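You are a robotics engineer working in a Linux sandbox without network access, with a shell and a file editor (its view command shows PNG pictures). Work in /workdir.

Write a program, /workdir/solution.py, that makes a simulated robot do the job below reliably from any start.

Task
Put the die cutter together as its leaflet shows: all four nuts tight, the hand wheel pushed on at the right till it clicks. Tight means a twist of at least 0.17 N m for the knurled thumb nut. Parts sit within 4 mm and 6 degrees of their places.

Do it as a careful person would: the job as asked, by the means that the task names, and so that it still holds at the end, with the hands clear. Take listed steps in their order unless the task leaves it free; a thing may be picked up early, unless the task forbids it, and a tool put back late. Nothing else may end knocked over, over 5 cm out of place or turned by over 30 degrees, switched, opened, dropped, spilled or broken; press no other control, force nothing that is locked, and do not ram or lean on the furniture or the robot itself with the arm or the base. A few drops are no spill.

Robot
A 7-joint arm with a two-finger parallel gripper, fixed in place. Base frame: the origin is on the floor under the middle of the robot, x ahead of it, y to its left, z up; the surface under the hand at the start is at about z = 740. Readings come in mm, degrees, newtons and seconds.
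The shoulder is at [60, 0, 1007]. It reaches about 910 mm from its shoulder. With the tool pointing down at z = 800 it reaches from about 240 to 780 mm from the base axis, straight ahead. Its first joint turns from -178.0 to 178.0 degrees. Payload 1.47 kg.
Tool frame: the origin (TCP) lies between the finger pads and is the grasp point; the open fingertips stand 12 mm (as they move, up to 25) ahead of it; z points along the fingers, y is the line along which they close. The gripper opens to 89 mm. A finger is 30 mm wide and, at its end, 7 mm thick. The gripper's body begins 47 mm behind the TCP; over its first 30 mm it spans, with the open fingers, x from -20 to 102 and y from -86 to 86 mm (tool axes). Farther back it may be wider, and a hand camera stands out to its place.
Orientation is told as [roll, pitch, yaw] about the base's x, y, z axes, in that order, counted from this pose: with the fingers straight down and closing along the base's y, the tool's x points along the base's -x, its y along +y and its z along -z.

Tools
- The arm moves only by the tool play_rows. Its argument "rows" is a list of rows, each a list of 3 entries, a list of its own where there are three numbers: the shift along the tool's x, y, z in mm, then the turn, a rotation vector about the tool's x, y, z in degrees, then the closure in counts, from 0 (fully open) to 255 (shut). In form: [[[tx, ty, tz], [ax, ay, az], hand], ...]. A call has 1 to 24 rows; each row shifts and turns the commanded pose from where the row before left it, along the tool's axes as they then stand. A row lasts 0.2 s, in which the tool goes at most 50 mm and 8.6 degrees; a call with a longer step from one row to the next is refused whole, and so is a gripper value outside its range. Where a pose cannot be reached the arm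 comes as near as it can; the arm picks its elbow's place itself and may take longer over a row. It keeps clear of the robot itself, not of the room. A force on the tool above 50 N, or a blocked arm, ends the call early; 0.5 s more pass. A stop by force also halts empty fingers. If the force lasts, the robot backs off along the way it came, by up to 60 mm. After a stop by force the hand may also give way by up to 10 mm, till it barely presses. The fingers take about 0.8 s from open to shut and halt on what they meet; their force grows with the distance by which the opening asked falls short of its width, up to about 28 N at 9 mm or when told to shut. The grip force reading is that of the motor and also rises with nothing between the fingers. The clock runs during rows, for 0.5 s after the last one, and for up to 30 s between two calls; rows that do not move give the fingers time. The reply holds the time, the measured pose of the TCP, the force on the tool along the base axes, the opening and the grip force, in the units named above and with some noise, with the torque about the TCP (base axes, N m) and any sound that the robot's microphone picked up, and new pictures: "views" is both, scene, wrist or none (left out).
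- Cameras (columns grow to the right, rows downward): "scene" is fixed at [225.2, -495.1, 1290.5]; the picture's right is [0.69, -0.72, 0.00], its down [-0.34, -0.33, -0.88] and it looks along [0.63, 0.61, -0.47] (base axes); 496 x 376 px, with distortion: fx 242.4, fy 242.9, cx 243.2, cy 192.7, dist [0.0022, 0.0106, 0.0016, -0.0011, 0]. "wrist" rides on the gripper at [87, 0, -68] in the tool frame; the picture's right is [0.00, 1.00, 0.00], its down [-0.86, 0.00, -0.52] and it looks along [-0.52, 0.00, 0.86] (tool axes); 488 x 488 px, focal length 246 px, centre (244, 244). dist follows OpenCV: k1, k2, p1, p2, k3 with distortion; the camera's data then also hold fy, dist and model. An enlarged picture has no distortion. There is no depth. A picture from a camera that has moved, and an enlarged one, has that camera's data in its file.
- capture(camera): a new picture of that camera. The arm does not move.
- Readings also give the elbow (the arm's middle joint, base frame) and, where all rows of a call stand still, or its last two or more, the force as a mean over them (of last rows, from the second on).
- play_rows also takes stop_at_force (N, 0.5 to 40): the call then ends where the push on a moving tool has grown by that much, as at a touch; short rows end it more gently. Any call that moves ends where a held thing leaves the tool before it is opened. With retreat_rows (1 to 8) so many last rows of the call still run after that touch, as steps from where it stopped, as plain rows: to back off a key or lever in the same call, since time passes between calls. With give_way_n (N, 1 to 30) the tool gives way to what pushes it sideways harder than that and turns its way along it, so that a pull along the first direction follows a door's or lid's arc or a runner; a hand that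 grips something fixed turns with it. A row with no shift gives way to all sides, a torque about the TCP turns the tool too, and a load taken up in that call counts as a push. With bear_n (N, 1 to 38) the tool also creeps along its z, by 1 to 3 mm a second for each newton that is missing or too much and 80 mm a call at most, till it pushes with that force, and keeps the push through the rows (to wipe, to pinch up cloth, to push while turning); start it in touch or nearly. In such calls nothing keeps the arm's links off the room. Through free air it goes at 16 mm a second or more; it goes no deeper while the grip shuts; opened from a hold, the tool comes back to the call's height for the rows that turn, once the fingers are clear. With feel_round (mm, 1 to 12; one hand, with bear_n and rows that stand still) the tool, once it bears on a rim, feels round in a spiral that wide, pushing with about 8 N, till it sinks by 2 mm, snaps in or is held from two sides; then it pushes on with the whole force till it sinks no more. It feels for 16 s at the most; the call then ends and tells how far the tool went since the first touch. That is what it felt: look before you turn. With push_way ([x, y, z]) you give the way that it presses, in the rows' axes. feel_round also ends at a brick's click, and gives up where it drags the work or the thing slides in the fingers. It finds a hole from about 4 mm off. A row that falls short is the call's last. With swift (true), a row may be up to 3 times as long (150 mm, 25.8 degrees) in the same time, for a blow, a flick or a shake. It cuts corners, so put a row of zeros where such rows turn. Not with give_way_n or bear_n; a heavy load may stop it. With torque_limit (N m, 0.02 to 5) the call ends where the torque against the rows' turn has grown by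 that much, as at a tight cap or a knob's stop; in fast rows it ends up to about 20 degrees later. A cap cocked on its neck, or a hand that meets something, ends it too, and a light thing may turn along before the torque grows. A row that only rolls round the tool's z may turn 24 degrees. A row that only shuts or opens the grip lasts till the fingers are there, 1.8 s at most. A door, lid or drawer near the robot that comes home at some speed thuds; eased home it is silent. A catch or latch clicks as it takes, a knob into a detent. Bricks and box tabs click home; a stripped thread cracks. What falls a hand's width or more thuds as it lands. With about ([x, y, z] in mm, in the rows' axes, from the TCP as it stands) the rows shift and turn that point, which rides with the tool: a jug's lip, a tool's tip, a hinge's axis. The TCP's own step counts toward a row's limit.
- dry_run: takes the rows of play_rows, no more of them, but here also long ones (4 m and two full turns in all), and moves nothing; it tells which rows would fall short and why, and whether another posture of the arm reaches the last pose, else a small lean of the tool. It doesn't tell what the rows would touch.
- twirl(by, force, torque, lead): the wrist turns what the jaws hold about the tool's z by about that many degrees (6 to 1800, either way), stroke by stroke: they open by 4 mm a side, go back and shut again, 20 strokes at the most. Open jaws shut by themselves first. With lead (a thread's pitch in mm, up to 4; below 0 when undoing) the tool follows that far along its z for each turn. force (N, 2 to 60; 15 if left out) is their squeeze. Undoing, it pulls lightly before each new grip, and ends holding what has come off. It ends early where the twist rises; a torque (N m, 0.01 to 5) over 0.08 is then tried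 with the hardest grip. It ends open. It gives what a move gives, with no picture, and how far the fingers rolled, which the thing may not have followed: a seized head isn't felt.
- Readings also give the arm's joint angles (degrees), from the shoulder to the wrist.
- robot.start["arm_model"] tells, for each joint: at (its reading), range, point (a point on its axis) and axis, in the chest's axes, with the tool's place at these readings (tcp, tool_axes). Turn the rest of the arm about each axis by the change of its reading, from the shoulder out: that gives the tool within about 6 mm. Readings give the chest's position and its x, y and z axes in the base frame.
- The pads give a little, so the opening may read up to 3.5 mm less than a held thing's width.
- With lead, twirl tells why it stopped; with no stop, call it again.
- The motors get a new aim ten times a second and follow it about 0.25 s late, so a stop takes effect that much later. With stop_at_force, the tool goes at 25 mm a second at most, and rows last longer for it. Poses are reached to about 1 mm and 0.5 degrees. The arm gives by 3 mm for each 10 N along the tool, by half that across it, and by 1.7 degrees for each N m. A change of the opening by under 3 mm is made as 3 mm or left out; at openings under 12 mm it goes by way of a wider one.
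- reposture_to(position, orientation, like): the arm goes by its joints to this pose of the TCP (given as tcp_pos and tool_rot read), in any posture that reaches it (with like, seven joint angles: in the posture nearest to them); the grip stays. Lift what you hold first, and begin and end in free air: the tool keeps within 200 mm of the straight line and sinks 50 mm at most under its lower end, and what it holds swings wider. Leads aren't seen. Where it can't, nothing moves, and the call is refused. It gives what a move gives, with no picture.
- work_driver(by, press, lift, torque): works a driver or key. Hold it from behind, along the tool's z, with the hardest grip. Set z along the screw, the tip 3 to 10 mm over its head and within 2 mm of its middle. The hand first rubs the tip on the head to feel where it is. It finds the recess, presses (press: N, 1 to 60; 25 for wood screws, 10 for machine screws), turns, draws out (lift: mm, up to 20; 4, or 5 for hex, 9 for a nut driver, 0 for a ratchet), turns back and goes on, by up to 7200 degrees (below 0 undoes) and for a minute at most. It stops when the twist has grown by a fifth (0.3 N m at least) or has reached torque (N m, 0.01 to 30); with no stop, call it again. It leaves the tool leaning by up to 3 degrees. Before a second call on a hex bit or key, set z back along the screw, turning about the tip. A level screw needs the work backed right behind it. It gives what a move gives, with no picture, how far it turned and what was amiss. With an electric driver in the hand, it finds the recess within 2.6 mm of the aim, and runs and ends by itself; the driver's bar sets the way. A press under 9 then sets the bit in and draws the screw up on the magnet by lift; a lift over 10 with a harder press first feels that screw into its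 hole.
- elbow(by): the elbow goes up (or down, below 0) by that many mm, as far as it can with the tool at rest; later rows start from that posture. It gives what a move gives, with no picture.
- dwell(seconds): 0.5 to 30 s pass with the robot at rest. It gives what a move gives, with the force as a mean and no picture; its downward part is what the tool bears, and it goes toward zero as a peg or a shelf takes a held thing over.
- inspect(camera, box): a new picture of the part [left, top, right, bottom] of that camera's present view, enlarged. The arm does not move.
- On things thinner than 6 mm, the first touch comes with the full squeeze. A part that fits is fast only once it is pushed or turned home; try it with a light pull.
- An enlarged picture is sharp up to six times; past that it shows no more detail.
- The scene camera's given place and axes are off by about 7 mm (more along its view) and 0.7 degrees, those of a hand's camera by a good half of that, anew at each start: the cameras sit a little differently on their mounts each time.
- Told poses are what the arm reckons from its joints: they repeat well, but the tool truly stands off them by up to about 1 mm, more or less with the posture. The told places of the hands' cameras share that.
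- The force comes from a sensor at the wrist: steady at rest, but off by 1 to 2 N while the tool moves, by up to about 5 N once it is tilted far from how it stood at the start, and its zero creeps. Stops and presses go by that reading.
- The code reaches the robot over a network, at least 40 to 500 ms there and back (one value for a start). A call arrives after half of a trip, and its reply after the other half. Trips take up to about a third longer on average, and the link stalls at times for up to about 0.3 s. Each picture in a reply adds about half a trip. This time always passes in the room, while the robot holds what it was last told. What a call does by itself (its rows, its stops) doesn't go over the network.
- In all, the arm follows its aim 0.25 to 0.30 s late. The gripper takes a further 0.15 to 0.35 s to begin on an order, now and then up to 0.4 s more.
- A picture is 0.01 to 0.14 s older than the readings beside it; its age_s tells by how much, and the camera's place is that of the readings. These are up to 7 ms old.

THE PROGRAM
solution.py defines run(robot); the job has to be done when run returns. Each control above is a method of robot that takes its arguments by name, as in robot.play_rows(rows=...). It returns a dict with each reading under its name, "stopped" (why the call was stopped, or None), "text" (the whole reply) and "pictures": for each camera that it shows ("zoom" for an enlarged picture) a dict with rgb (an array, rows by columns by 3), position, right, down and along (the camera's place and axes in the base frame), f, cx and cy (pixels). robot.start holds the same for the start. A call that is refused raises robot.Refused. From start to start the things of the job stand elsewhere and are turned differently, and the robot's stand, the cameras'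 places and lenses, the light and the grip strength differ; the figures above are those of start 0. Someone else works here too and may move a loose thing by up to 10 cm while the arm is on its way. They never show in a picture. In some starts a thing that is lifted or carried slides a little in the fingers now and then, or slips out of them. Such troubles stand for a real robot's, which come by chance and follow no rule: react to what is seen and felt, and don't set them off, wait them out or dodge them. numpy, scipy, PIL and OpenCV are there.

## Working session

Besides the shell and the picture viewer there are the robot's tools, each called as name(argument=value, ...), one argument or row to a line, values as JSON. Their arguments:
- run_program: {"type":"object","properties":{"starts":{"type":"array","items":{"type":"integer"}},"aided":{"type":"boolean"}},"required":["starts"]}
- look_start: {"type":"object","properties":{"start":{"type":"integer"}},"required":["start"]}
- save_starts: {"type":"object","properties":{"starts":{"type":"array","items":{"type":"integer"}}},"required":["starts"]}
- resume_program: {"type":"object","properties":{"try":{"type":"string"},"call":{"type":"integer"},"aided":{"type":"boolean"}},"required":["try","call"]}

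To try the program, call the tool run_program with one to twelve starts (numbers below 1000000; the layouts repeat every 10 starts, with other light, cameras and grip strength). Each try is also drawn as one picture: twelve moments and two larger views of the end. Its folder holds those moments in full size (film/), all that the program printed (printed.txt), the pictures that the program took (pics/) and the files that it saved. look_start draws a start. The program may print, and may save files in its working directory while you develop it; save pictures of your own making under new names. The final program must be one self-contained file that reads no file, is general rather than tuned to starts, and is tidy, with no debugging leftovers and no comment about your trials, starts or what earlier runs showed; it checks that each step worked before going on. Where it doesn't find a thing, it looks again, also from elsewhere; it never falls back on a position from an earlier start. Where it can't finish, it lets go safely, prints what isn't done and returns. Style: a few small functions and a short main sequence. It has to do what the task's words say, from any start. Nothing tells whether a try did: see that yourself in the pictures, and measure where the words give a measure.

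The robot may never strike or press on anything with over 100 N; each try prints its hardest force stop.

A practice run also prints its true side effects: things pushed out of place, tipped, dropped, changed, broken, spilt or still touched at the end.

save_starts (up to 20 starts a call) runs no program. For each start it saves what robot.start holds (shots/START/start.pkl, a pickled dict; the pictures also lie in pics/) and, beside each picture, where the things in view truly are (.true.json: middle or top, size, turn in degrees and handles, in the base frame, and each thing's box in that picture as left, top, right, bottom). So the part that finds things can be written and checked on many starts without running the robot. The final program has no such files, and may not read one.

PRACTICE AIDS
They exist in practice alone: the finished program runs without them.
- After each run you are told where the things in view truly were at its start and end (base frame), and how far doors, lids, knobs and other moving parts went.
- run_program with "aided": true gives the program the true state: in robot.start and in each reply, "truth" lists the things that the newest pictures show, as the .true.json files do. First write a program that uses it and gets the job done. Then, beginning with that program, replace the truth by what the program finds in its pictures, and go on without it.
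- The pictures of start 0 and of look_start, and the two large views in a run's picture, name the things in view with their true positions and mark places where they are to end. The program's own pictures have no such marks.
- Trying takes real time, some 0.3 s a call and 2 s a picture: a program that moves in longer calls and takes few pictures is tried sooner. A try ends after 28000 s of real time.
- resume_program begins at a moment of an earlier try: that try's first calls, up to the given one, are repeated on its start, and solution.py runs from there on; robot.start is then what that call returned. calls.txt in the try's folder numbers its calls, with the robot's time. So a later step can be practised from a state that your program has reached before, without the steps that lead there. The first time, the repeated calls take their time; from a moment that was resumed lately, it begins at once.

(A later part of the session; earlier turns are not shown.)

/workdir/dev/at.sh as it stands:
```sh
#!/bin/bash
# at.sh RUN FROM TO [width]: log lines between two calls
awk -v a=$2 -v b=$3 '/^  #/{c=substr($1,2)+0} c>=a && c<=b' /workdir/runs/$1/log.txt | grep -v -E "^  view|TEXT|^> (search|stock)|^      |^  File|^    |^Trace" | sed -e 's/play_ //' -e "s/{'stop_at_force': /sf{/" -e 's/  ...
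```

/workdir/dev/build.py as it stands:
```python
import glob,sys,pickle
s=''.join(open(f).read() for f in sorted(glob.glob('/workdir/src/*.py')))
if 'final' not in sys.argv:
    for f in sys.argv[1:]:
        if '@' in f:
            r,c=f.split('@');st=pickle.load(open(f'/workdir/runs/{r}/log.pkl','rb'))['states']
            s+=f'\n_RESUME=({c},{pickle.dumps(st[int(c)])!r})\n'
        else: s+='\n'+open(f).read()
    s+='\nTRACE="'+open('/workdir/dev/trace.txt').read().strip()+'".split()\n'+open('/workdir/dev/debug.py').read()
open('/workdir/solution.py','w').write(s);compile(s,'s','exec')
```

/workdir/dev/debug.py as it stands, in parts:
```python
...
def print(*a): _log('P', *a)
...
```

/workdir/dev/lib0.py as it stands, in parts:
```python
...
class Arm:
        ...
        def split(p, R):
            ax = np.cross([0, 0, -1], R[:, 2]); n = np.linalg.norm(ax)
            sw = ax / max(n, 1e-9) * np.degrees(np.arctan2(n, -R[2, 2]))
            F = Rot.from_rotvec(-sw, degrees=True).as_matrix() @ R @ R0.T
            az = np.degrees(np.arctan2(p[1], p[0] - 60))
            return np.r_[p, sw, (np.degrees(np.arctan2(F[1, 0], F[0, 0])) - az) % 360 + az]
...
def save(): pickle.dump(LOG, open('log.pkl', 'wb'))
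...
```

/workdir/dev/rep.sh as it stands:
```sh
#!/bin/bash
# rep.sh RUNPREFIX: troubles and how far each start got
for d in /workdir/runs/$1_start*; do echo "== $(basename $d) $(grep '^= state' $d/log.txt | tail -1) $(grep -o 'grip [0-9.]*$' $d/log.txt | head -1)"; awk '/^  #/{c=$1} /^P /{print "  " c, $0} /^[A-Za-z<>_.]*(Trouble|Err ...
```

resume_program(
  try="028_start212",
  call=436,
  aided=true,
)

```text
start 212: the program ran to its end; ended at 2381 s after 702 calls; force stops 0; side effects: none; picture: runs/032_start212/film.png
truly, at the start (base frame, mm): tall bearing block middle [487.0, -1.0, 763.0], turned 15.0 degrees; tall bearing block middle [650.0, -8.0, 753.0], turned -84.0 degrees; short bearing block middle [613.0, 530.0, 758.0], turned -94.0 degrees; short bearing block middle [630.0, 185.0, 751.0], turned -90.0 degrees; bearing cap middle [739.0, 94.0, 746.0], turned -170.0 degrees; bearing cap middle [464.0, 119.0, 746.0], turned -48.0 degrees; cutting plate middle [729.0, 271.0, 759.0], turned -90.0 degrees; top bridge middle [780.0, 379.0, 761.0], turned -147.0 degrees; black drive roller middle [709.0, -122.0, 762.0], turned 0.0 degrees; steel top roller middle [774.0, -115.0, 762.0], turned 0.0 degrees; hand wheel middle [637.0, -125.0, 775.0], turned -72.0 degrees; knurled thumb nut middle [545.0, -21.0, 747.0], turned 147.0 degrees; knurled thumb nut middle [484.0, -136.0, 747.0], turned 165.0 degrees; knurled thumb nut middle [447.0, -200.0, 747.0], turned -172.0 degrees; knurled thumb nut middle [529.0, -249.0, 747.0], turned -1.0 degrees
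truly, at the end (base frame, mm): tall bearing block middle [616.0, 121.0, 775.0], turned 90.0 degrees; tall bearing block middle [615.0, 39.0, 775.0], turned -90.0 degrees; short bearing block middle [615.0, 121.0, 816.0], turned 90.0 degrees; short bearing block middle [615.0, 39.0, 816.0], turned 90.0 degrees; bearing cap middle [615.0, 121.0, 841.0], turned 90.0 degrees; bearing cap middle [615.0, 39.0, 841.0], turned -90.0 degrees; cutting plate middle [615.0, 80.0, 809.0], turned -90.0 degrees; top bridge middle [615.0, 80.0, 860.0], turned 90.0 degrees; black drive roller middle [615.0, 74.0, 792.0], turned 0.0 degrees; hand wheel middle [615.0, 14.0, 792.0], turned 0.0 degrees; knurled thumb nut middle [642.0, 121.0, 859.0], turned 46.0 degrees; knurled thumb nut middle [588.0, 39.0, 859.0], turned 131.0 degrees; knurled thumb nut middle [642.0, 39.0, 859.0], turned 117.0 degrees; knurled thumb nut middle [588.0, 121.0, 859.0], turned 58.0 degrees; narrow parts board middle [675.0, -125.0, 745.0], turned -90.0 degrees
```

```bash
cd /workdir && dev/rep.sh 032
```

```text
== 032_start212 = state 1137 15 grip 27.6
```

View /workdir/runs/031_start211/film.png

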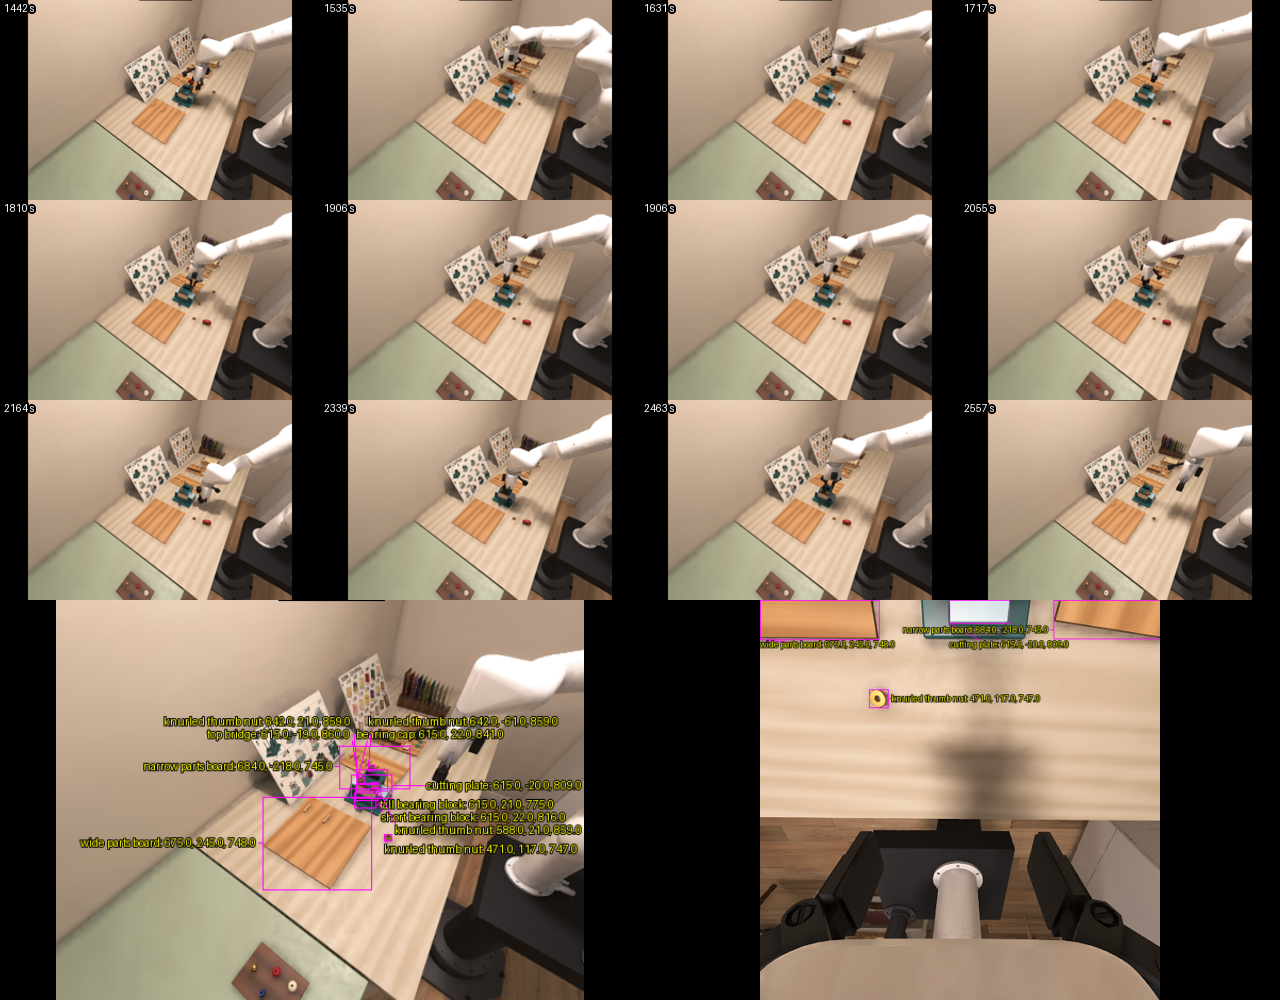

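```bash
cd /workdir && ls runs/031_start211 runs/031_start211/pics | head -50; dev/at.sh 031_start211 980 1300 200 | cut -c1-170 | grep -v -E "^> best|^ #" | head -90; sed -n 1,5p runs/031_start211/calls.txt; wc -l runs/031_start211/calls.txt
```

```text
runs/031_start211:
calls.txt
film
film.png
log.pkl
log.txt
pics
printed.txt
solution.py

runs/031_start211/pics:
1045_zoom.json
1045_zoom.png
1050_zoom.json
1050_zoom.png
1053_zoom.json
1053_zoom.png
1059_zoom.json
1059_zoom.png
1069_zoom.json
1069_zoom.png
1072_zoom.json
1072_zoom.png
1084_zoom.json
1084_zoom.png
1087_zoom.json
1087_zoom.png
1106_zoom.json
1106_zoom.png
1109_zoom.json
1109_zoom.png
1112_zoom.json
1112_zoom.png
1115_zoom.json
1115_zoom.png
1122_zoom.json
1122_zoom.png
1136_zoom.json
1136_zoom.png
1139_zoom.json
1139_zoom.png
1142_zoom.json
1142_zoom.png
1145_zoom.json
1145_zoom.png
1148_zoom.json
1148_zoom.png
1151_zoom.json
1151_zoom.png
1154_zoom.json
> make_sure ( nut[441.1 -231.8 750.9 -1.6 0.9 -0. ]s0.87 (v0 v1)) => nut[441.2 -231.8 750.9 -1.9 0.8 -0. ]s0.87
> locate ( nut) => (nut[441.2 -231.8 750.9 -1.9 0.8 -0. ]s0.87 (v0 v1))
> plan_fitting ( nut[441.2 -231.8 750.9 -1.9 0.8 -0. ]s0.87 [640.7 -60.4 868.5 -0. -0. 0.1]) => (grip(w22.5 b9.5 [0. -0. 20. 180. 0. -0.]) [441.2 -231.8 750.9 -0.2 -2.1 -
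> take ( nut[441.2 -231.8 750.9 -1.9 0.8 -0. ]s0.87 (v0 v1) grip(w22.5 b9.5 [0. -0. 20. 180. 0. -0.]) [441.2 -231.8 750.9 -0.2 -2.1 -105. ]) => None
> see_load () => [0.3 0. 19.6 -180. -1.3 -0. ]
> slide nut [-0.7 -0. 0.4 -0. 1.3 -0. ] s0.90 grip 27.7
> line_up ( [27. -41. 128.5 0. 0. 0. ] [0. 0. 18.2 0. 0. 0. ]) => [639.5 -60.2 888.1 180. -1.3 0.1]
> sink ( [639.5 -60.2 888.1 180. -1.3 0.1]) => True
> lower_on ( [27. -41. 128.5 0. 0. 0. ]) => None
> likeness sits nut 0.89 [0. -0.1 -0.5 0.1 -0.3 0. ]
> sits ( nut [27. -41. 128.5 0. 0. 0. ]) => True
> twirl ( 1800 0.20) => False
> twirl ( 1800 0.20) => False
> twirl ( 1800 0.20) => True
> twirl ( 90 0.28) => True
> twirl ( 60 0.20) => True
> likeness sits nut 0.91 [-0. -0.2 0.3 0.4 -0.3 0. ]
> sits ( nut [27. -41. 121.5 0. 0. 0. ]) => True
> tighten ( [27. -41. 128.5 0. 0. 0. ]) => [27. -41. 121.5 0. 0. 0. ]
= state 1042 13
> make_sure ( nut[490.4 -33.1 751.1 -1.1 -0.1 9. ]s0.93 (v9 v10)) => nut[490.4 -33.2 750.9 1.5 0.2 -171. ]s0.94
> locate ( nut) => (nut[490.4 -33.2 750.9 1.5 0.2 -171. ]s0.94 (v9 v10))
> plan_fitting ( nut[490.4 -33.2 750.9 1.5 0.2 -171. ]s0.94 [586.7 21.5 868.5 -0. -0. 0.1]) => (grip(w22.5 b9.5 [0. -0. 20. 180. 0. -0.]) [490.4 -33.2 750.9 1.4 -0.5 -141
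> take ( nut[490.4 -33.2 750.9 1.5 0.2 -171. ]s0.94 (v9 v10) grip(w22.5 b9.5 [0. -0. 20. 180. 0. -0.]) [490.4 -33.2 750.9 1.4 -0.5 -141. ]) => None
! line_up TROUBLE the nut slipped out of the fingers
! lower_on TROUBLE the nut slipped out of the fingers
P Trying again: the nut slipped out of the fingers.
> likeness sits nut 0.00 [-0.7 0.3 -0.9 -0.1 0.4 -0. ]
> sits ( nut [-27. 41. 128.5 0. 0. 0. ]) => False
= state 1071 13
= state 1071 13
> make_sure ( nut[490.6 -33.3 751.4 4.7 -5.3 8.7]s0.83 (v14 v15 v16 v17 v18 v19 v20)) => nut[490.1 -33.9 750.8 0. -1.2 8.9]s0.91
> look_round ( nut[489.9 -33.5 873. -178.8 -0.2 -141.1]s0.00) => (nut[490.1 -33.9 750.8 0. -1.2 8.9]s0.91 (v14 v15 v16 v17 v18 v19 v20))
> locate ( nut) => (nut[490.1 -33.9 750.8 0. -1.2 8.9]s0.91 (v14 v15 v16 v17 v18 v19 v20))
> plan_fitting ( nut[490.1 -33.9 750.8 0. -1.2 8.9]s0.91 [586.7 21.5 868.5 -0. -0. 0.1]) => (grip(w22.5 b9.5 [0. -0. 20. 180. 0. -0.]) [490.1 -33.9 750.8 0.3 1.1 -156.1] 
> take ( nut[490.1 -33.9 750.8 0. -1.2 8.9]s0.91 (v14 v15 v16 v17 v18 v19 v20) grip(w22.5 b9.5 [0. -0. 20. 180. 0. -0.]) [490.1 -33.9 750.8 0.3 1.1 -156.1]) => None
> see_load () => [0.4 0.1 20.2 -180. -0.4 -0. ]
> slide nut [-0.5 -0.1 -0.3 -0. 0.4 0. ] s0.92 grip 28.2
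> line_up ( [-27. 41. 128.5 0. 0. 0. ] [0. 0. 18.2 0. 0. 0. ]) => [586.1 21.7 888.7 180. -0.4 0.1]
> sink ( [586.1 21.7 888.7 180. -0.4 0.1]) => True
> lower_on ( [-27. 41. 128.5 0. 0. 0. ]) => None
> likeness sits nut 0.92 [0.1 -0.1 -0.4 0. -0.4 0. ]
> sits ( nut [-27. 41. 128.5 0. 0. 0. ]) => True
> twirl ( 1800 0.20) => False
> twirl ( 1800 0.20) => False
> twirl ( 1800 0.20) => True
> twirl ( 90 0.28) => False
> twirl ( 60 0.20) => True
> likeness sits nut 0.91 [0. 0.1 0.5 0.3 -0.4 -0. ]
> sits ( nut [-27. 41. 121.5 0. 0. 0. ]) => True
> tighten ( [-27. 41. 128.5 0. 0. 0. ]) => [-27. 41. 121.5 0. 0. 0. ]
= state 1153 14
> make_sure ( hand wheel[386.1 113.1 765.8 -2.7 -0. 17.3]s0.52 (v28 v29)) => hand wheel[386.6 111.2 765.8 -172.1 2.3 -162.5]s0.79
> locate ( hand wheel) => (hand wheel[386.6 111.2 765.8 -172.1 2.3 -162.5]s0.79 (v28 v29))
> plan_fitting ( hand wheel[386.6 111.2 765.8 -172.1 2.3 -162.5]s0.79 [613.8 -77.9 792.5 -0. -0. 0.1]) => (grip(w54 b8.9 [-0. -12.8 15.9 180. 20. -90. ]) [386.6 111.2 765
> take ( hand wheel[386.6 111.2 765.8 -172.1 2.3 -162.5]s0.79 (v28 v29) grip(w54 b8.9 [-0. -12.8 15.9 180. 20. -90. ]) [386.6 111.2 765.8 -7.9 -2.3 17.5]) => None
> see_load () => [-7.1 0. 19.3 161.2 -0. -90. ]
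> slide hand wheel [0.1 -0. -0.1 0. 1.2 0. ] s0.81 grip 27.7
> line_up ( [0. -58.5 52.5 0. 0. 0. ] [0. -21. 8. 0. 0. 0.]) => [613.8 -90.9 808.5 -180. 18.8 -89.9]
> push_on ( [0. -58.5 52.5 0. 0. 0. ]) => None
> likeness sits hand wheel 0.78 [-0.2 0.3 0.1 0.4 -0. -0. ]
> sits ( hand wheel [0. -58.5 52.5 0. 0. 0. ]) => True
> straighten_plate () => None
= state 1202 15
cpu 21.753285033
1 2.0 s reposture_to
2 3.5 s play_rows
3 4.3 s play_rows
4 4.4 s capture
5 5.9 s play_rows
1203 runs/031_start211/calls.txt
```

```bash
cd /workdir && ls runs/031_start211/film runs/030_start211/film; grep -n -E "^(93[0-9]|94[0-9]) " runs/031_start211/calls.txt | head -20 | tr '\n' ';'; echo; grep -E "^  #(93[0-9]|94[0-2]) " runs/030_start211/log.txt | cut -c1-130; python - <<'EOF'
from PIL import Image
import glob
ims=[]
for r in ('030','031'):
    fs=sorted(f for f in glob.glob(f'/workdir/runs/{r}_start211/film/*') if f.endswith(('png','jpg')))
    print(r,[f.split('/')[-1] for f in fs])
EOF
```

```text
runs/030_start211/film:
00_1442s.png
01_1442s.png
02_1535s.png
03_1535s.png
04_1631s.png
05_1631s.png
06_1718s.png
07_1718s.png
08_1864s.png
09_1864s.png
10_1958s.png
11_1958s.png

runs/031_start211/film:
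00_1442s.png
01_1535s.png
02_1631s.png
03_1717s.png
04_1810s.png
05_1906s.png
06_1906s.png
07_2055s.png
08_2164s.png
09_2339s.png
10_2463s.png
11_2557s.png
930:930 1707.2 s play_rows;931:931 1707.3 s inspect;932:932 1708.5 s play_rows;933:933 1708.5 s inspect;934:934 1709.7 s play_rows;935:935 1711.7 s play_rows;936:936 1712.7 s play_rows;937:937 1714.1 s play_rows;938:938 1715.2 s play_rows;939:939 1716.6 s play_rows;940:940 1717.4 s play_rows;941:941 1719.5 s play_rows;942:942 1720.3 s play_rows;943:943 1722.0 s play_rows;944:944 1722.8 s play_rows;945:945 1723.0 s inspect;946:946 1726.0 s play_rows;947:947 1726.9 s play_rows;948:948 1727.0 s inspect;949:949 1729.0 s play_rows;
  #930 t1710 play_ 1  [588.3, -60.7, 907.0] [-0.1, 0.0, -180.0] F [0.4, 0.1, 1.1] w 22.0  | J [9, 16, -17, 108, 6, 57, -11]
  #932 t1711 play_ 1  [588.3, -60.7, 906.9] [-0.1, 0.0, -180.0] F [0.5, 0.1, 1.0] w 22.0  | J [9, 16, -17, 108, 6, 57, -11]
  #934 t1713 play_ 2  [586.9, -60.4, 895.1] [-0.1, 0.0, -180.0] F [-0.1, 0.3, 1.0] w 22.0  | J [9, 16, -17, 109, 6, 55, -11]
  #935 t1715 play_ 7 {'stop_at_force': 4} [587.6, -60.7, 888.2] [0.1, -0.5, -180.0] F [0.8, 0.1, 1.2] w 22.0 STOP stopped in row 7
  #936 t1716 play_ 1 {'stop_at_force': 6} [587.6, -60.7, 888.2] [0.1, -0.5, -180.0] F [0.6, 0.2, 1.1] w 22.0  | J [9, 17, -17, 109
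  #937 t1718 play_ 1  [587.6, -60.7, 888.1] [0.1, -0.5, -180.0] F [0.3, 0.4, 1.4] w 29.2  | J [9, 17, -17, 109, 6, 55, -11]
  #938 t1719 play_ 2  [587.6, -60.7, 888.2] [0.1, -0.5, -180.0] F [0.3, 0.4, 1.4] w 29.2  | J [9, 17, -17, 109, 6, 55, -11]
  #939 t1720 play_ 4  [587.5, -60.2, 927.6] [0.1, -0.4, -180.0] F [0.3, 0.4, 1.2] w 29.2  | J [9, 14, -17, 106, 5, 61, -10]
  #940 t1721 play_ 1  [587.5, -60.1, 934.9] [0.1, -0.4, -180.0] F [0.2, 0.2, 1.6] w 29.2  | J [9, 14, -17, 105, 4, 62, -10]
  #941 t1723 play_ 7  [623.2, -32.5, 934.2] [-0.1, -0.1, 128.5] F [0.1, 0.0, 1.3] w 29.2  | J [15, 21, -22, 97, 8, 64, 42]
  #942 t1724 play_ 1  [622.5, -33.3, 922.1] [-0.1, -0.1, 128.6] F [-0.1, 0.2, 1.6] w 29.2  | J [15, 21, -21, 98, 9, 62, 42]
030 ['00_1442s.png', '01_1442s.png', '02_1535s.png', '03_1535s.png', '04_1631s.png', '05_1631s.png', '06_1718s.png', '07_1718s.png', '08_1864s.png', '09_1864s.png', '10_1958s.png', '11_1958s.png']
031 ['00_1442s.png', '01_1535s.png', '02_1631s.png', '03_1717s.png', '04_1810s.png', '05_1906s.png', '06_1906s.png', '07_2055s.png', '08_2164s.png', '09_2339s.png', '10_2463s.png', '11_2557s.png']
```

```bash
cd /workdir && python - <<'EOF'
from PIL import Image, ImageDraw
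fs=['030_start211/film/08_1864s.png','030_start211/film/11_1958s.png','031_start211/film/03_1717s.png','031_start211/film/04_1810s.png']
out=Image.new('RGB',(1200,300))
for k,f in enumerate(fs):
    im=Image.open('runs/'+f).convert('RGB');w,h=im.size
    c=im.crop((int(w*.5),int(h*.35),int(w*.5)+int(h*.4),int(h*.75))).resize((300,300),Image.LANCZOS);ImageDraw.Draw(c).text((3,3),f[:3]+' '+f[-9:-4],fill=(0,0,255));out.paste(c,(300*k,0))
out.save('tmp/m.png')
EOF
```

```text
(no output)
```

View /workdir/tmp/m.png

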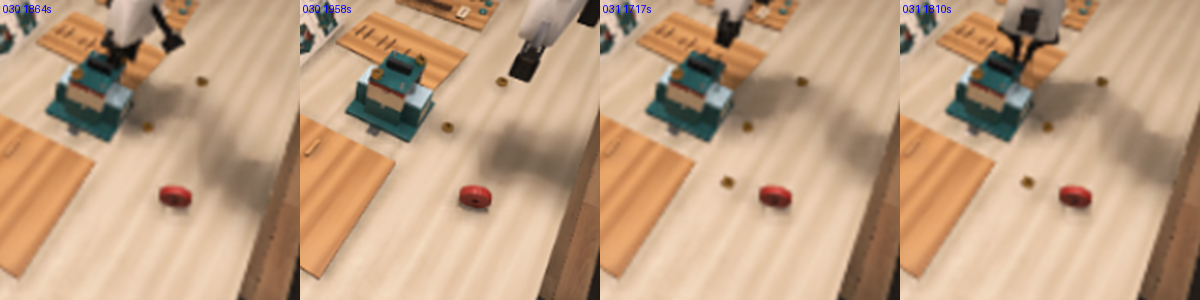

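```bash
cd /workdir && python dev/build.py
```

```text
(no output)
```

run_program(
  starts=[221,222,223,224,225,226,227,228,229,230,231,232],
  aided=true,
)

```text
start 221: the program ran to its end; ended at 2130 s after 864 calls; force stops 0; side effects: none; picture: runs/033_start221/film.png
truly, at the start (base frame, mm): tall bearing block middle [405.0, -161.0, 763.0], turned -78.0 degrees; tall bearing block middle [371.0, 166.0, 763.0], turned 120.0 degrees; short bearing block middle [775.0, -53.0, 758.0], turned -158.0 degrees; short bearing block middle [571.0, 298.0, 766.0], turned 37.0 degrees; bearing cap middle [766.0, 39.0, 746.0], turned 144.0 degrees; bearing cap middle [669.0, 397.0, 752.0], turned 30.0 degrees; cutting plate middle [735.0, 170.0, 759.0], turned -90.0 degrees; top bridge middle [828.0, 307.0, 760.0], turned -21.0 degrees; black drive roller middle [720.0, -219.0, 762.0], turned -6.0 degrees; steel top roller middle [785.0, -219.0, 762.0], turned -6.0 degrees; hand wheel middle [648.0, -214.0, 775.0], turned -79.0 degrees; knurled thumb nut middle [492.0, -33.0, 747.0], turned 43.0 degrees; knurled thumb nut middle [442.0, -232.0, 747.0], turned 128.0 degrees; knurled thumb nut middle [552.0, -286.0, 755.0], turned 152.0 degrees
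truly, at the end (base frame, mm): tall bearing block middle [615.0, 22.0, 775.0], turned 90.0 degrees; short bearing block middle [615.0, 21.0, 816.0], turned -90.0 degrees; short bearing block middle [615.0, -61.0, 816.0], turned 90.0 degrees; bearing cap middle [615.0, 21.0, 841.0], turned 90.0 degrees; bearing cap middle [614.0, -61.0, 841.0], turned 90.0 degrees; cutting plate middle [615.0, -20.0, 809.0], turned -90.0 degrees; top bridge middle [614.0, -20.0, 860.0], turned 90.0 degrees; black drive roller middle [615.0, -26.0, 792.0], turned 0.0 degrees; steel top roller middle [615.0, -20.0, 829.0], turned 180.0 degrees; knurled thumb nut middle [642.0, -61.0, 859.0], turned 165.0 degrees; knurled thumb nut middle [588.0, -61.0, 859.0], turned 77.0 degrees; knurled thumb nut middle [642.0, 21.0, 859.0], turned -4.0 degrees; knurled thumb nut middle [588.0, 21.0, 859.0], turned 141.0 degrees; narrow parts board middle [685.0, -218.0, 745.0], turned -96.0 degrees; wide parts board middle [675.0, 245.0, 748.0], turned -90.0 degrees

start 222: the program ran to its end; ended at 2416 s after 992 calls; force stops 0; side effects: none; picture: runs/033_start222/film.png
truly, at the start (base frame, mm): tall bearing block middle [487.0, -1.0, 763.0], turned 15.0 degrees; tall bearing block middle [650.0, -8.0, 753.0], turned -84.0 degrees; short bearing block middle [613.0, 530.0, 758.0], turned -94.0 degrees; short bearing block middle [630.0, 185.0, 751.0], turned -90.0 degrees; bearing cap middle [739.0, 94.0, 746.0], turned -170.0 degrees; bearing cap middle [464.0, 119.0, 746.0], turned -48.0 degrees; cutting plate middle [729.0, 271.0, 759.0], turned -90.0 degrees; top bridge middle [780.0, 379.0, 761.0], turned -147.0 degrees; black drive roller middle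 [709.0, -122.0, 762.0], turned 0.0 degrees; steel top roller middle [774.0, -115.0, 762.0], turned 0.0 degrees; hand wheel middle [637.0, -125.0, 775.0], turned -72.0 degrees; knurled thumb nut middle [545.0, -21.0, 747.0], turned 147.0 degrees; knurled thumb nut middle [484.0, -136.0, 747.0], turned 165.0 degrees; knurled thumb nut middle [447.0, -200.0, 747.0], turned -172.0 degrees; knurled thumb nut middle [529.0, -249.0, 747.0], turned -1.0 degrees; wide parts board middle [669.0, 346.0, 748.0], turned -90.0 degrees
truly, at the end (base frame, mm): tall bearing block middle [615.0, 122.0, 775.0], turned 90.0 degrees; tall bearing block middle [615.0, 40.0, 775.0], turned 90.0 degrees; short bearing block middle [615.0, 121.0, 816.0], turned -90.0 degrees; short bearing block middle [615.0, 39.0, 816.0], turned 90.0 degrees; bearing cap middle [615.0, 121.0, 841.0], turned 90.0 degrees; bearing cap middle [615.0, 39.0, 841.0], turned -90.0 degrees; cutting plate middle [615.0, 80.0, 809.0], turned -90.0 degrees; top bridge middle [614.0, 81.0, 860.0], turned -90.0 degrees; black drive roller middle [615.0, 75.0, 792.0], turned 0.0 degrees; steel top roller middle [616.0, 81.0, 829.0], turned 0.0 degrees; hand wheel middle [615.0, 15.0, 792.0], turned 1.0 degrees; knurled thumb nut middle [642.0, 121.0, 859.0], turned 53.0 degrees; knurled thumb nut middle [588.0, 39.0, 859.0], turned 129.0 degrees; knurled thumb nut middle [588.0, 121.0, 859.0], turned -76.0 degrees; knurled thumb nut middle [642.0, 39.0, 859.0], turned 77.0 degrees; narrow parts board middle [674.0, -125.0, 745.0], turned -90.0 degrees

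start 223: the program ran to its end; ended at 2540 s after 1148 calls; force stops 0; side effects: none; picture: runs/033_start223/film.png
truly, at the start (base frame, mm): tall bearing block middle [436.0, -32.0, 763.0], turned 100.0 degrees; tall bearing block middle [478.0, 161.0, 763.0], turned 103.0 degrees; short bearing block middle [547.0, 364.0, 766.0], turned 112.0 degrees; short bearing block middle [461.0, 481.0, 758.0], turned 3.0 degrees; bearing cap middle [661.0, 373.0, 754.0], turned 106.0 degrees; bearing cap middle [701.0, 188.0, 751.0], turned -159.0 degrees; cutting plate middle [735.0, 270.0, 759.0], turned -90.0 degrees; top bridge middle [815.0, 367.0, 761.0], turned -14.0 degrees; black drive roller middle [717.0, -168.0, 762.0], turned -8.0 degrees; steel top roller middle [782.0, -170.0, 762.0], turned -8.0 degrees; hand wheel middle [645.0, -160.0, 775.0], turned -81.0 degrees; knurled thumb nut middle [586.0, -87.0, 755.0], turned 82.0 degrees; knurled thumb nut middle [566.0, -131.0, 755.0], turned 137.0 degrees; knurled thumb nut middle [413.0, -101.0, 747.0], turned 106.0 degrees; knurled thumb nut middle [545.0, -240.0, 750.0], turned 4.0 degrees; title plaque middle [609.0, -335.0, 752.0], turned -90.0 degrees
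truly, at the end (base frame, mm): tall bearing block middle [615.0, 122.0, 775.0], turned 90.0 degrees; tall bearing block middle [615.0, 40.0, 775.0], turned -90.0 degrees; short bearing block middle [615.0, 122.0, 816.0], turned 90.0 degrees; short bearing block middle [615.0, 40.0, 816.0], turned -90.0 degrees; bearing cap middle [615.0, 121.0, 841.0], turned 90.0 degrees; bearing cap middle [615.0, 39.0, 841.0], turned -91.0 degrees; cutting plate middle [615.0, 80.0, 809.0], turned -90.0 degrees; top bridge middle [614.0, 80.0, 860.0], turned 90.0 degrees; black drive roller middle [615.0, 75.0, 792.0], turned 0.0 degrees; steel top roller middle [616.0, 80.0, 829.0], turned 0.0 degrees; knurled thumb nut middle [588.0, 39.0, 859.0], turned 94.0 degrees; knurled thumb nut middle [588.0, 121.0, 859.0], turned 37.0 degrees; knurled thumb nut middle [642.0, 121.0, 859.0], turned 66.0 degrees; knurled thumb nut middle [642.0, 39.0, 859.0], turned 62.0 degrees; narrow parts board middle [681.0, -165.0, 745.0], turned -99.0 degrees

start 224: the program ran to its end; ended at 2100 s after 862 calls; force stops 0; side effects: none; picture: runs/033_start224/film.png
truly, at the start (base frame, mm): tall bearing block middle [652.0, -148.0, 763.0], turned -64.0 degrees; tall bearing block middle [664.0, 236.0, 771.0], turned 43.0 degrees; short bearing block middle [517.0, 403.0, 758.0], turned 32.0 degrees; short bearing block middle [746.0, -101.0, 758.0], turned 9.0 degrees; bearing cap middle [674.0, 329.0, 754.0], turned 9.0 degrees; bearing cap middle [524.0, 182.0, 754.0], turned 33.0 degrees; cutting plate middle [701.0, 119.0, 759.0], turned -89.0 degrees; top bridge middle [769.0, 294.0, 761.0], turned 58.0 degrees; black drive roller middle [674.0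, -295.0, 762.0], turned -2.0 degrees; steel top roller middle [739.0, -290.0, 762.0], turned -2.0 degrees; hand wheel middle [602.0, -295.0, 775.0], turned -74.0 degrees; knurled thumb nut middle [503.0, -178.0, 747.0], turned 148.0 degrees; knurled thumb nut middle [404.0, -227.0, 747.0], turned -25.0 degrees; knurled thumb nut middle [460.0, -257.0, 747.0], turned -146.0 degrees; knurled thumb nut middle [506.0, -327.0, 755.0], turned 59.0 degrees; wide parts board middle [640.0, 193.0, 748.0], turned -89.0 degrees
truly, at the end (base frame, mm): tall bearing block middle [566.0, -29.0, 775.0], turned -90.0 degrees; tall bearing block middle [565.0, -111.0, 775.0], turned 90.0 degrees; short bearing block middle [565.0, -110.0, 816.0], turned -90.0 degrees; short bearing block middle [565.0, -28.0, 816.0], turned 90.0 degrees; bearing cap middle [565.0, -29.0, 841.0], turned -90.0 degrees; bearing cap middle [564.0, -110.0, 841.0], turned 90.0 degrees; cutting plate middle [566.0, -70.0, 809.0], turned -90.0 degrees; top bridge middle [565.0, -70.0, 860.0], turned 90.0 degrees; black drive roller middle [565.0, -76.0, 792.0], turned 0.0 degrees; steel top roller middle [565.0, -71.0, 829.0], turned 180.0 degrees; hand wheel middle [565.0, -136.0, 792.0], turned 0.0 degrees; knurled thumb nut middle [538.0, -111.0, 859.0], turned 116.0 degrees; knurled thumb nut middle [538.0, -29.0, 859.0], turned -36.0 degrees; knurled thumb nut middle [592.0, -29.0, 859.0], turned -124.0 degrees; knurled thumb nut middle [592.0, -111.0, 859.0], turned 79.0 degrees; wide parts board middle [640.0, 193.0, 748.0], turned -89.0 degrees

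start 225: the program ran to its end; ended at 1978 s after 843 calls; force stops 0; side effects: none; picture: runs/033_start225/film.png
truly, at the start (base frame, mm): tall bearing block middle [560.0, 256.0, 771.0], turned -97.0 degrees; tall bearing block middle [663.0, 80.0, 747.0], turned -93.0 degrees; short bearing block middle [411.0, 58.0, 758.0], turned -71.0 degrees; short bearing block middle [344.0, 120.0, 758.0], turned 177.0 degrees; bearing cap middle [603.0, 328.0, 754.0], turned -167.0 degrees; bearing cap middle [501.0, 367.0, 754.0], turned 113.0 degrees; cutting plate middle [677.0, 168.0, 759.0], turned -93.0 degrees; top bridge middle [698.0, 280.0, 761.0], turned 28.0 degrees; black drive roller middle [674.0, -243.0, 762.0], turned 1.0 degrees; steel top roller middle [739.0, -234.0, 762.0], turned 1.0 degrees; hand wheel middle [602.0, -247.0, 775.0], turned -71.0 degrees; knurled thumb nut middle [516.0, -214.0, 755.0], turned 5.0 degrees; knurled thumb nut middle [383.0, -224.0, 747.0], turned 61.0 degrees; knurled thumb nut middle [544.0, -287.0, 755.0], turned 149.0 degrees; knurled thumb nut middle [314.0, -202.0, 747.0], turned -5.0 degrees; wide parts board middle [622.0, 246.0, 748.0], turned -93.0 degrees
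truly, at the end (base frame, mm): tall bearing block middle [566.0, -61.0, 775.0], turned -90.0 degrees; tall bearing block middle [566.0, 21.0, 775.0], turned 90.0 degrees; short bearing block middle [565.0, 21.0, 816.0], turned -90.0 degrees; short bearing block middle [565.0, -60.0, 816.0], turned 90.0 degrees; bearing cap middle [564.0, -61.0, 841.0], turned 90.0 degrees; bearing cap middle [564.0, 22.0, 841.0], turned 90.0 degrees; cutting plate middle [566.0, -19.0, 809.0], turned -90.0 degrees; top bridge middle [565.0, -20.0, 860.0], turned 90.0 degrees; black drive roller middle [566.0, -26.0, 792.0], turned 0.0 degrees; steel top roller middle [565.0, -20.0, 829.0], turned -180.0 degrees; hand wheel middle [565.0, -86.0, 792.0], turned 0.0 degrees; knurled thumb nut middle [538.0, 21.0, 859.0], turned 21.0 degrees; knurled thumb nut middle [592.0, 21.0, 859.0], turned 23.0 degrees; knurled thumb nut middle [538.0, -61.0, 859.0], turned 174.0 degrees; knurled thumb nut middle [592.0, -61.0, 859.0], turned -50.0 degrees; wide parts board middle [622.0, 246.0, 748.0], turned -93.0 degrees

start 226: the program ran to its end; ended at 2154 s after 842 calls; force stops 0; side effects: none; picture: runs/033_start226/film.png
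truly, at the start (base frame, mm): tall bearing block middle [683.0, 73.0, 763.0], turned 135.0 degrees; tall bearing block middle [693.0, 184.0, 763.0], turned 53.0 degrees; short bearing block middle [382.0, 283.0, 758.0], turned -93.0 degrees; short bearing block middle [369.0, 414.0, 758.0], turned 50.0 degrees; bearing cap middle [459.0, 381.0, 746.0], turned -107.0 degrees; bearing cap middle [464.0, 611.0, 746.0], turned 136.0 degrees; cutting plate middle [700.0, 321.0, 759.0], turned -89.0 degrees; top bridge middle [679.0, 514.0, 761.0], turned -77.0 degrees; black drive roller middle [677.0, -78.0, 762.0], turned -2.0 degrees; steel top roller middle [742.0, -73.0, 762.0], turned -2.0 degrees; hand wheel middle [605.0, -78.0, 775.0], turned -74.0 degrees; knurled thumb nut middle [399.0, 71.0, 747.0], turned -76.0 degrees; knurled thumb nut middle [563.0, -2.0, 755.0], turned 105.0 degrees; knurled thumb nut middle [407.0, -18.0, 747.0], turned 20.0 degrees; knurled thumb nut middle [451.0, -166.0, 747.0], turned -15.0 degrees
truly, at the end (base frame, mm): tall bearing block middle [566.0, 89.0, 775.0], turned 90.0 degrees; tall bearing block middle [566.0, 171.0, 775.0], turned 90.0 degrees; short bearing block middle [565.0, 171.0, 816.0], turned -90.0 degrees; short bearing block middle [564.0, 90.0, 816.0], turned -90.0 degrees; bearing cap middle [566.0, 172.0, 841.0], turned -90.0 degrees; bearing cap middle [565.0, 89.0, 841.0], turned 90.0 degrees; cutting plate middle [565.0, 130.0, 809.0], turned -90.0 degrees; top bridge middle [565.0, 129.0, 860.0], turned -90.0 degrees; black drive roller middle [565.0, 124.0, 792.0], turned 0.0 degrees; steel top roller middle [565.0, 130.0, 829.0], turned -180.0 degrees; hand wheel middle [565.0, 64.0,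 792.0], turned 1.0 degrees; knurled thumb nut middle [538.0, 171.0, 859.0], turned 169.0 degrees; knurled thumb nut middle [592.0, 89.0, 859.0], turned 78.0 degrees; knurled thumb nut middle [592.0, 171.0, 859.0], turned -13.0 degrees; knurled thumb nut middle [538.0, 89.0, 859.0], turned -83.0 degrees; narrow parts board middle [642.0, -79.0, 745.0], turned -92.0 degrees

start 227: the program ran to its end; ended at 2258 s after 983 calls; force stops 0; side effects: none; picture: runs/033_start227/film.png
truly, at the start (base frame, mm): tall bearing block middle [409.0, 130.0, 763.0], turned -56.0 degrees; tall bearing block middle [493.0, -133.0, 763.0], turned 56.0 degrees; short bearing block middle [769.0, -11.0, 758.0], turned -80.0 degrees; short bearing block middle [384.0, 304.0, 758.0], turned -28.0 degrees; bearing cap middle [602.0, 362.0, 754.0], turned -71.0 degrees; bearing cap middle [490.0, 140.0, 746.0], turned 145.0 degrees; cutting plate middle [752.0, 178.0, 759.0], turned -87.0 degrees; top bridge middle [812.0, 325.0, 761.0], turned -144.0 degrees; black drive roller middle [705.0, -268.0, 762.0], turned 0.0 degrees; steel top roller middle [770.0, -261.0, 762.0], turned 0.0 degrees; hand wheel middle [633.0, -270.0, 775.0], turned -73.0 degrees; knurled thumb nut middle [495.0, -29.0, 747.0], turned 94.0 degrees; knurled thumb nut middle [363.0, -131.0, 747.0], turned 129.0 degrees; knurled thumb nut middle [424.0, -166.0, 747.0], turned 138.0 degrees; knurled thumb nut middle [508.0, -287.0, 747.0], turned -71.0 degrees
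truly, at the end (base frame, mm): tall bearing block middle [614.0, 21.0, 775.0], turned -90.0 degrees; tall bearing block middle [615.0, -61.0, 775.0], turned 90.0 degrees; short bearing block middle [615.0, 21.0, 816.0], turned -90.0 degrees; short bearing block middle [614.0, -60.0, 816.0], turned -90.0 degrees; bearing cap middle [615.0, 22.0, 841.0], turned -90.0 degrees; bearing cap middle [614.0, -60.0, 841.0], turned 90.0 degrees; cutting plate middle [615.0, -20.0, 809.0], turned -90.0 degrees; top bridge middle [615.0, -19.0, 860.0], turned 90.0 degrees; black drive roller middle [614.0, -26.0, 792.0], turned 0.0 degrees; steel top roller middle [615.0, -19.0, 829.0], turned 180.0 degrees; hand wheel middle [614.0, -86.0, 792.0], turned 0.0 degrees; knurled thumb nut middle [588.0, -61.0, 859.0], turned -126.0 degrees; knurled thumb nut middle [588.0, 21.0, 859.0], turned 117.0 degrees; knurled thumb nut middle [642.0, -61.0, 859.0], turned 126.0 degrees; knurled thumb nut middle [642.0, 21.0, 859.0], turned -52.0 degrees

start 228: the program ran to its end; ended at 2100 s after 940 calls; force stops 0; side effects: none; picture: runs/033_start228/film.png
truly, at the start (base frame, mm): tall bearing block middle [445.0, 262.0, 763.0], turned -161.0 degrees; tall bearing block middle [745.0, 25.0, 763.0], turned -10.0 degrees; short bearing block middle [514.0, 353.0, 766.0], turned -164.0 degrees; short bearing block middle [666.0, 106.0, 758.0], turned 159.0 degrees; bearing cap middle [726.0, 449.0, 754.0], turned 143.0 degrees; bearing cap middle [604.0, 505.0, 746.0], turned 67.0 degrees; cutting plate middle [695.0, 244.0, 759.0], turned -88.0 degrees; top bridge middle [784.0, 347.0, 759.0], turned -87.0 degrees; black drive roller middle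 [659.0, -172.0, 762.0], turned 0.0 degrees; steel top roller middle [724.0, -165.0, 762.0], turned 0.0 degrees; hand wheel middle [587.0, -175.0, 775.0], turned -72.0 degrees; knurled thumb nut middle [463.0, 21.0, 747.0], turned 90.0 degrees; knurled thumb nut middle [502.0, -102.0, 755.0], turned -82.0 degrees; knurled thumb nut middle [376.0, -104.0, 747.0], turned -90.0 degrees; knurled thumb nut middle [441.0, -218.0, 747.0], turned -148.0 degrees
truly, at the end (base frame, mm): tall bearing block middle [564.0, -11.0, 775.0], turned 90.0 degrees; tall bearing block middle [565.0, 71.0, 775.0], turned -90.0 degrees; short bearing block middle [565.0, 72.0, 816.0], turned 90.0 degrees; short bearing block middle [565.0, -11.0, 816.0], turned 90.0 degrees; bearing cap middle [565.0, -11.0, 841.0], turned 90.0 degrees; bearing cap middle [564.0, 72.0, 841.0], turned 90.0 degrees; cutting plate middle [565.0, 31.0, 809.0], turned -90.0 degrees; top bridge middle [564.0, 30.0, 860.0], turned 90.0 degrees; black drive roller middle [564.0, 24.0, 792.0], turned 0.0 degrees; steel top roller middle [565.0, 31.0, 829.0], turned 180.0 degrees; hand wheel middle [564.0, -36.0, 792.0], turned 1.0 degrees; knurled thumb nut middle [538.0, 71.0, 859.0], turned -154.0 degrees; knurled thumb nut middle [592.0, 71.0, 859.0], turned -45.0 degrees; knurled thumb nut middle [538.0, -11.0, 859.0], turned -111.0 degrees; knurled thumb nut middle [592.0, -11.0, 859.0], turned -86.0 degrees; narrow parts board middle [625.0, -175.0, 745.0], turned -90.0 degrees

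start 229: the program ran to its end; ended at 2769 s after 1087 calls; force stops 0; side effects: none; picture: runs/033_start229/film.png
truly, at the start (base frame, mm): tall bearing block middle [706.0, 149.0, 763.0], turned 83.0 degrees; tall bearing block middle [680.0, 23.0, 763.0], turned 175.0 degrees; short bearing block middle [619.0, 182.0, 764.0], turned -22.0 degrees; short bearing block middle [445.0, 179.0, 758.0], turned 11.0 degrees; bearing cap middle [651.0, 424.0, 754.0], turned -172.0 degrees; bearing cap middle [750.0, 372.0, 754.0], turned 138.0 degrees; cutting plate middle [684.0, 267.0, 759.0], turned -90.0 degrees; top bridge middle [605.0, 548.0, 753.0], turned -56.0 degrees; black drive roller middle [673.0, -124.0, 762.0], turned -1.0 degrees; steel top roller middle [738.0, -118.0, 762.0], turned -1.0 degrees; hand wheel middle [601.0, -126.0, 775.0], turned -73.0 degrees; knurled thumb nut middle [362.0, 4.0, 747.0], turned 79.0 degrees; knurled thumb nut middle [532.0, -104.0, 755.0], turned 89.0 degrees; knurled thumb nut middle [465.0, -83.0, 747.0], turned 120.0 degrees; knurled thumb nut middle [447.0, -129.0, 747.0], turned -24.0 degrees
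truly, at the end (base frame, mm): tall bearing block middle [565.0, 122.0, 775.0], turned 90.0 degrees; tall bearing block middle [565.0, 40.0, 775.0], turned 90.0 degrees; short bearing block middle [565.0, 39.0, 816.0], turned -90.0 degrees; short bearing block middle [565.0, 122.0, 816.0], turned -90.0 degrees; bearing cap middle [565.0, 121.0, 841.0], turned 90.0 degrees; bearing cap middle [565.0, 40.0, 841.0], turned 90.0 degrees; cutting plate middle [565.0, 80.0, 809.0], turned -90.0 degrees; top bridge middle [566.0, 79.0, 860.0], turned -90.0 degrees; black drive roller middle [565.0, 75.0, 792.0], turned 0.0 degrees; steel top roller middle [565.0, 80.0, 829.0], turned -180.0 degrees; hand wheel middle [565.0, 15.0, 792.0], turned 0.0 degrees; knurled thumb nut middle [592.0, 121.0, 859.0], turned -5.0 degrees; knurled thumb nut middle [592.0, 39.0, 859.0], turned 145.0 degrees; knurled thumb nut middle [538.0, 121.0, 859.0], turned 162.0 degrees; knurled thumb nut middle [538.0, 39.0, 859.0], turned -62.0 degrees; narrow parts board middle [638.0, -126.0, 745.0], turned -91.0 degrees

start 230: the program ran to its end; ended at 1959 s after 842 calls; force stops 0; side effects: none; picture: runs/033_start230/film.png
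truly, at the start (base frame, mm): tall bearing block middle [717.0, 44.0, 763.0], turned 137.0 degrees; tall bearing block middle [707.0, -41.0, 763.0], turned -48.0 degrees; short bearing block middle [582.0, 503.0, 758.0], turned 83.0 degrees; short bearing block middle [391.0, 95.0, 758.0], turned -34.0 degrees; bearing cap middle [641.0, 382.0, 754.0], turned 143.0 degrees; bearing cap middle [342.0, 358.0, 746.0], turned -148.0 degrees; cutting plate middle [701.0, 204.0, 759.0], turned -89.0 degrees; top bridge middle [748.0, 298.0, 761.0], turned -175.0 degrees; black drive roller middle [667.0, -180.0, 762.0], turned -1.0 degrees; steel top roller middle [732.0, -174.0, 762.0], turned -1.0 degrees; hand wheel middle [595.0, -182.0, 775.0], turned -73.0 degrees; knurled thumb nut middle [398.0, 3.0, 747.0], turned -134.0 degrees; knurled thumb nut middle [421.0, -127.0, 747.0], turned -94.0 degrees; knurled thumb nut middle [525.0, -202.0, 755.0], turned 89.0 degrees; knurled thumb nut middle [462.0, -156.0, 747.0], turned -12.0 degrees; narrow parts board middle [632.0, -182.0, 745.0], turned -91.0 degrees
truly, at the end (base frame, mm): tall bearing block middle [565.0, 72.0, 775.0], turned 90.0 degrees; tall bearing block middle [565.0, -10.0, 775.0], turned -90.0 degrees; short bearing block middle [565.0, 72.0, 816.0], turned 90.0 degrees; short bearing block middle [565.0, -11.0, 816.0], turned -90.0 degrees; bearing cap middle [564.0, 72.0, 841.0], turned 90.0 degrees; bearing cap middle [564.0, -10.0, 841.0], turned 90.0 degrees; cutting plate middle [565.0, 31.0, 809.0], turned -90.0 degrees; top bridge middle [564.0, 30.0, 860.0], turned -90.0 degrees; black drive roller middle [565.0, 25.0, 792.0], turned 0.0 degrees; steel top roller middle [565.0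, 31.0, 829.0], turned -180.0 degrees; hand wheel middle [565.0, -35.0, 792.0], turned 2.0 degrees; knurled thumb nut middle [538.0, -11.0, 859.0], turned 130.0 degrees; knurled thumb nut middle [592.0, -11.0, 859.0], turned -125.0 degrees; knurled thumb nut middle [538.0, 71.0, 859.0], turned 107.0 degrees; knurled thumb nut middle [592.0, 71.0, 859.0], turned -50.0 degrees; narrow parts board middle [632.0, -182.0, 745.0], turned -91.0 degrees

start 231: the program ran to its end; ended at 2374 s after 1104 calls; force stops 0; side effects: none; picture: runs/033_start231/film.png
truly, at the start (base frame, mm): tall bearing block middle [405.0, -161.0, 763.0], turned -78.0 degrees; tall bearing block middle [371.0, 166.0, 763.0], turned 120.0 degrees; short bearing block middle [775.0, -53.0, 758.0], turned -158.0 degrees; short bearing block middle [571.0, 298.0, 766.0], turned 37.0 degrees; bearing cap middle [766.0, 39.0, 746.0], turned 144.0 degrees; bearing cap middle [669.0, 397.0, 752.0], turned 30.0 degrees; cutting plate middle [735.0, 170.0, 759.0], turned -90.0 degrees; top bridge middle [828.0, 307.0, 760.0], turned -21.0 degrees; black drive roller middle [720.0, -219.0, 762.0], turned -6.0 degrees; steel top roller middle [785.0, -219.0, 762.0], turned -6.0 degrees; hand wheel middle [648.0, -214.0, 775.0], turned -79.0 degrees; knurled thumb nut middle [492.0, -33.0, 747.0], turned 43.0 degrees; knurled thumb nut middle [442.0, -232.0, 747.0], turned 128.0 degrees; knurled thumb nut middle [454.0, -310.0, 747.0], turned -55.0 degrees; knurled thumb nut middle [552.0, -286.0, 755.0], turned 152.0 degrees; snap button middle [568.0, -470.0, 752.0], turned 90.0 degrees
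truly, at the end (base frame, mm): tall bearing block middle [615.0, 22.0, 775.0], turned 90.0 degrees; short bearing block middle [616.0, 21.0, 816.0], turned -90.0 degrees; short bearing block middle [615.0, -61.0, 816.0], turned 90.0 degrees; bearing cap middle [614.0, 21.0, 841.0], turned 90.0 degrees; bearing cap middle [615.0, -61.0, 841.0], turned -90.0 degrees; cutting plate middle [615.0, -21.0, 809.0], turned -91.0 degrees; top bridge middle [615.0, -21.0, 860.0], turned -90.0 degrees; black drive roller middle [615.0, -26.0, 792.0], turned 0.0 degrees; steel top roller middle [616.0, -20.0, 829.0], turned 180.0 degrees; knurled thumb nut middle [588.0, 21.0, 859.0], turned 164.0 degrees; knurled thumb nut middle [642.0, -61.0, 859.0], turned -99.0 degrees; knurled thumb nut middle [588.0, -61.0, 859.0], turned 32.0 degrees; knurled thumb nut middle [642.0, 21.0, 859.0], turned -149.0 degrees; narrow parts board middle [685.0, -218.0, 745.0], turned -96.0 degrees; wide parts board middle [675.0, 245.0, 748.0], turned -90.0 degrees

start 232: the program ran to its end; ended at 2207 s after 976 calls; force stops 0; side effects: none; picture: runs/033_start232/film.png
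truly, at the start (base frame, mm): tall bearing block middle [487.0, -2.0, 763.0], turned 15.0 degrees; tall bearing block middle [650.0, -9.0, 753.0], turned -84.0 degrees; short bearing block middle [613.0, 529.0, 758.0], turned -94.0 degrees; short bearing block middle [630.0, 185.0, 751.0], turned -90.0 degrees; bearing cap middle [739.0, 94.0, 746.0], turned -170.0 degrees; bearing cap middle [464.0, 119.0, 746.0], turned -48.0 degrees; cutting plate middle [729.0, 270.0, 759.0], turned -90.0 degrees; top bridge middle [780.0, 379.0, 761.0], turned -147.0 degrees; black drive roller middle [709.0, -123.0, 762.0], turned 0.0 degrees; steel top roller middle [774.0, -115.0, 762.0], turned 0.0 degrees; hand wheel middle [637.0, -125.0, 775.0], turned -72.0 degrees; knurled thumb nut middle [545.0, -21.0, 747.0], turned 147.0 degrees; knurled thumb nut middle [483.0, -137.0, 747.0], turned 165.0 degrees; knurled thumb nut middle [447.0, -200.0, 747.0], turned -172.0 degrees; knurled thumb nut middle [529.0, -250.0, 747.0], turned -1.0 degrees
truly, at the end (base frame, mm): tall bearing block middle [615.0, 121.0, 775.0], turned 91.0 degrees; tall bearing block middle [615.0, 38.0, 775.0], turned 90.0 degrees; short bearing block middle [615.0, 121.0, 816.0], turned -90.0 degrees; short bearing block middle [615.0, 39.0, 816.0], turned 90.0 degrees; bearing cap middle [615.0, 121.0, 841.0], turned -90.0 degrees; bearing cap middle [615.0, 39.0, 841.0], turned -90.0 degrees; cutting plate middle [615.0, 80.0, 809.0], turned -90.0 degrees; top bridge middle [615.0, 79.0, 860.0], turned -90.0 degrees; black drive roller middle [615.0, 74.0, 792.0], turned 0.0 degrees; steel top roller middle [616.0, 80.0, 829.0], turned 0.0 degrees; hand wheel middle [615.0, 14.0, 792.0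], turned 0.0 degrees; knurled thumb nut middle [588.0, 39.0, 859.0], turned 55.0 degrees; knurled thumb nut middle [642.0, 121.0, 859.0], turned 129.0 degrees; knurled thumb nut middle [588.0, 121.0, 859.0], turned 118.0 degrees; knurled thumb nut middle [642.0, 39.0, 859.0], turned 91.0 degrees; narrow parts board middle [674.0, -125.0, 745.0], turned -90.0 degrees
```

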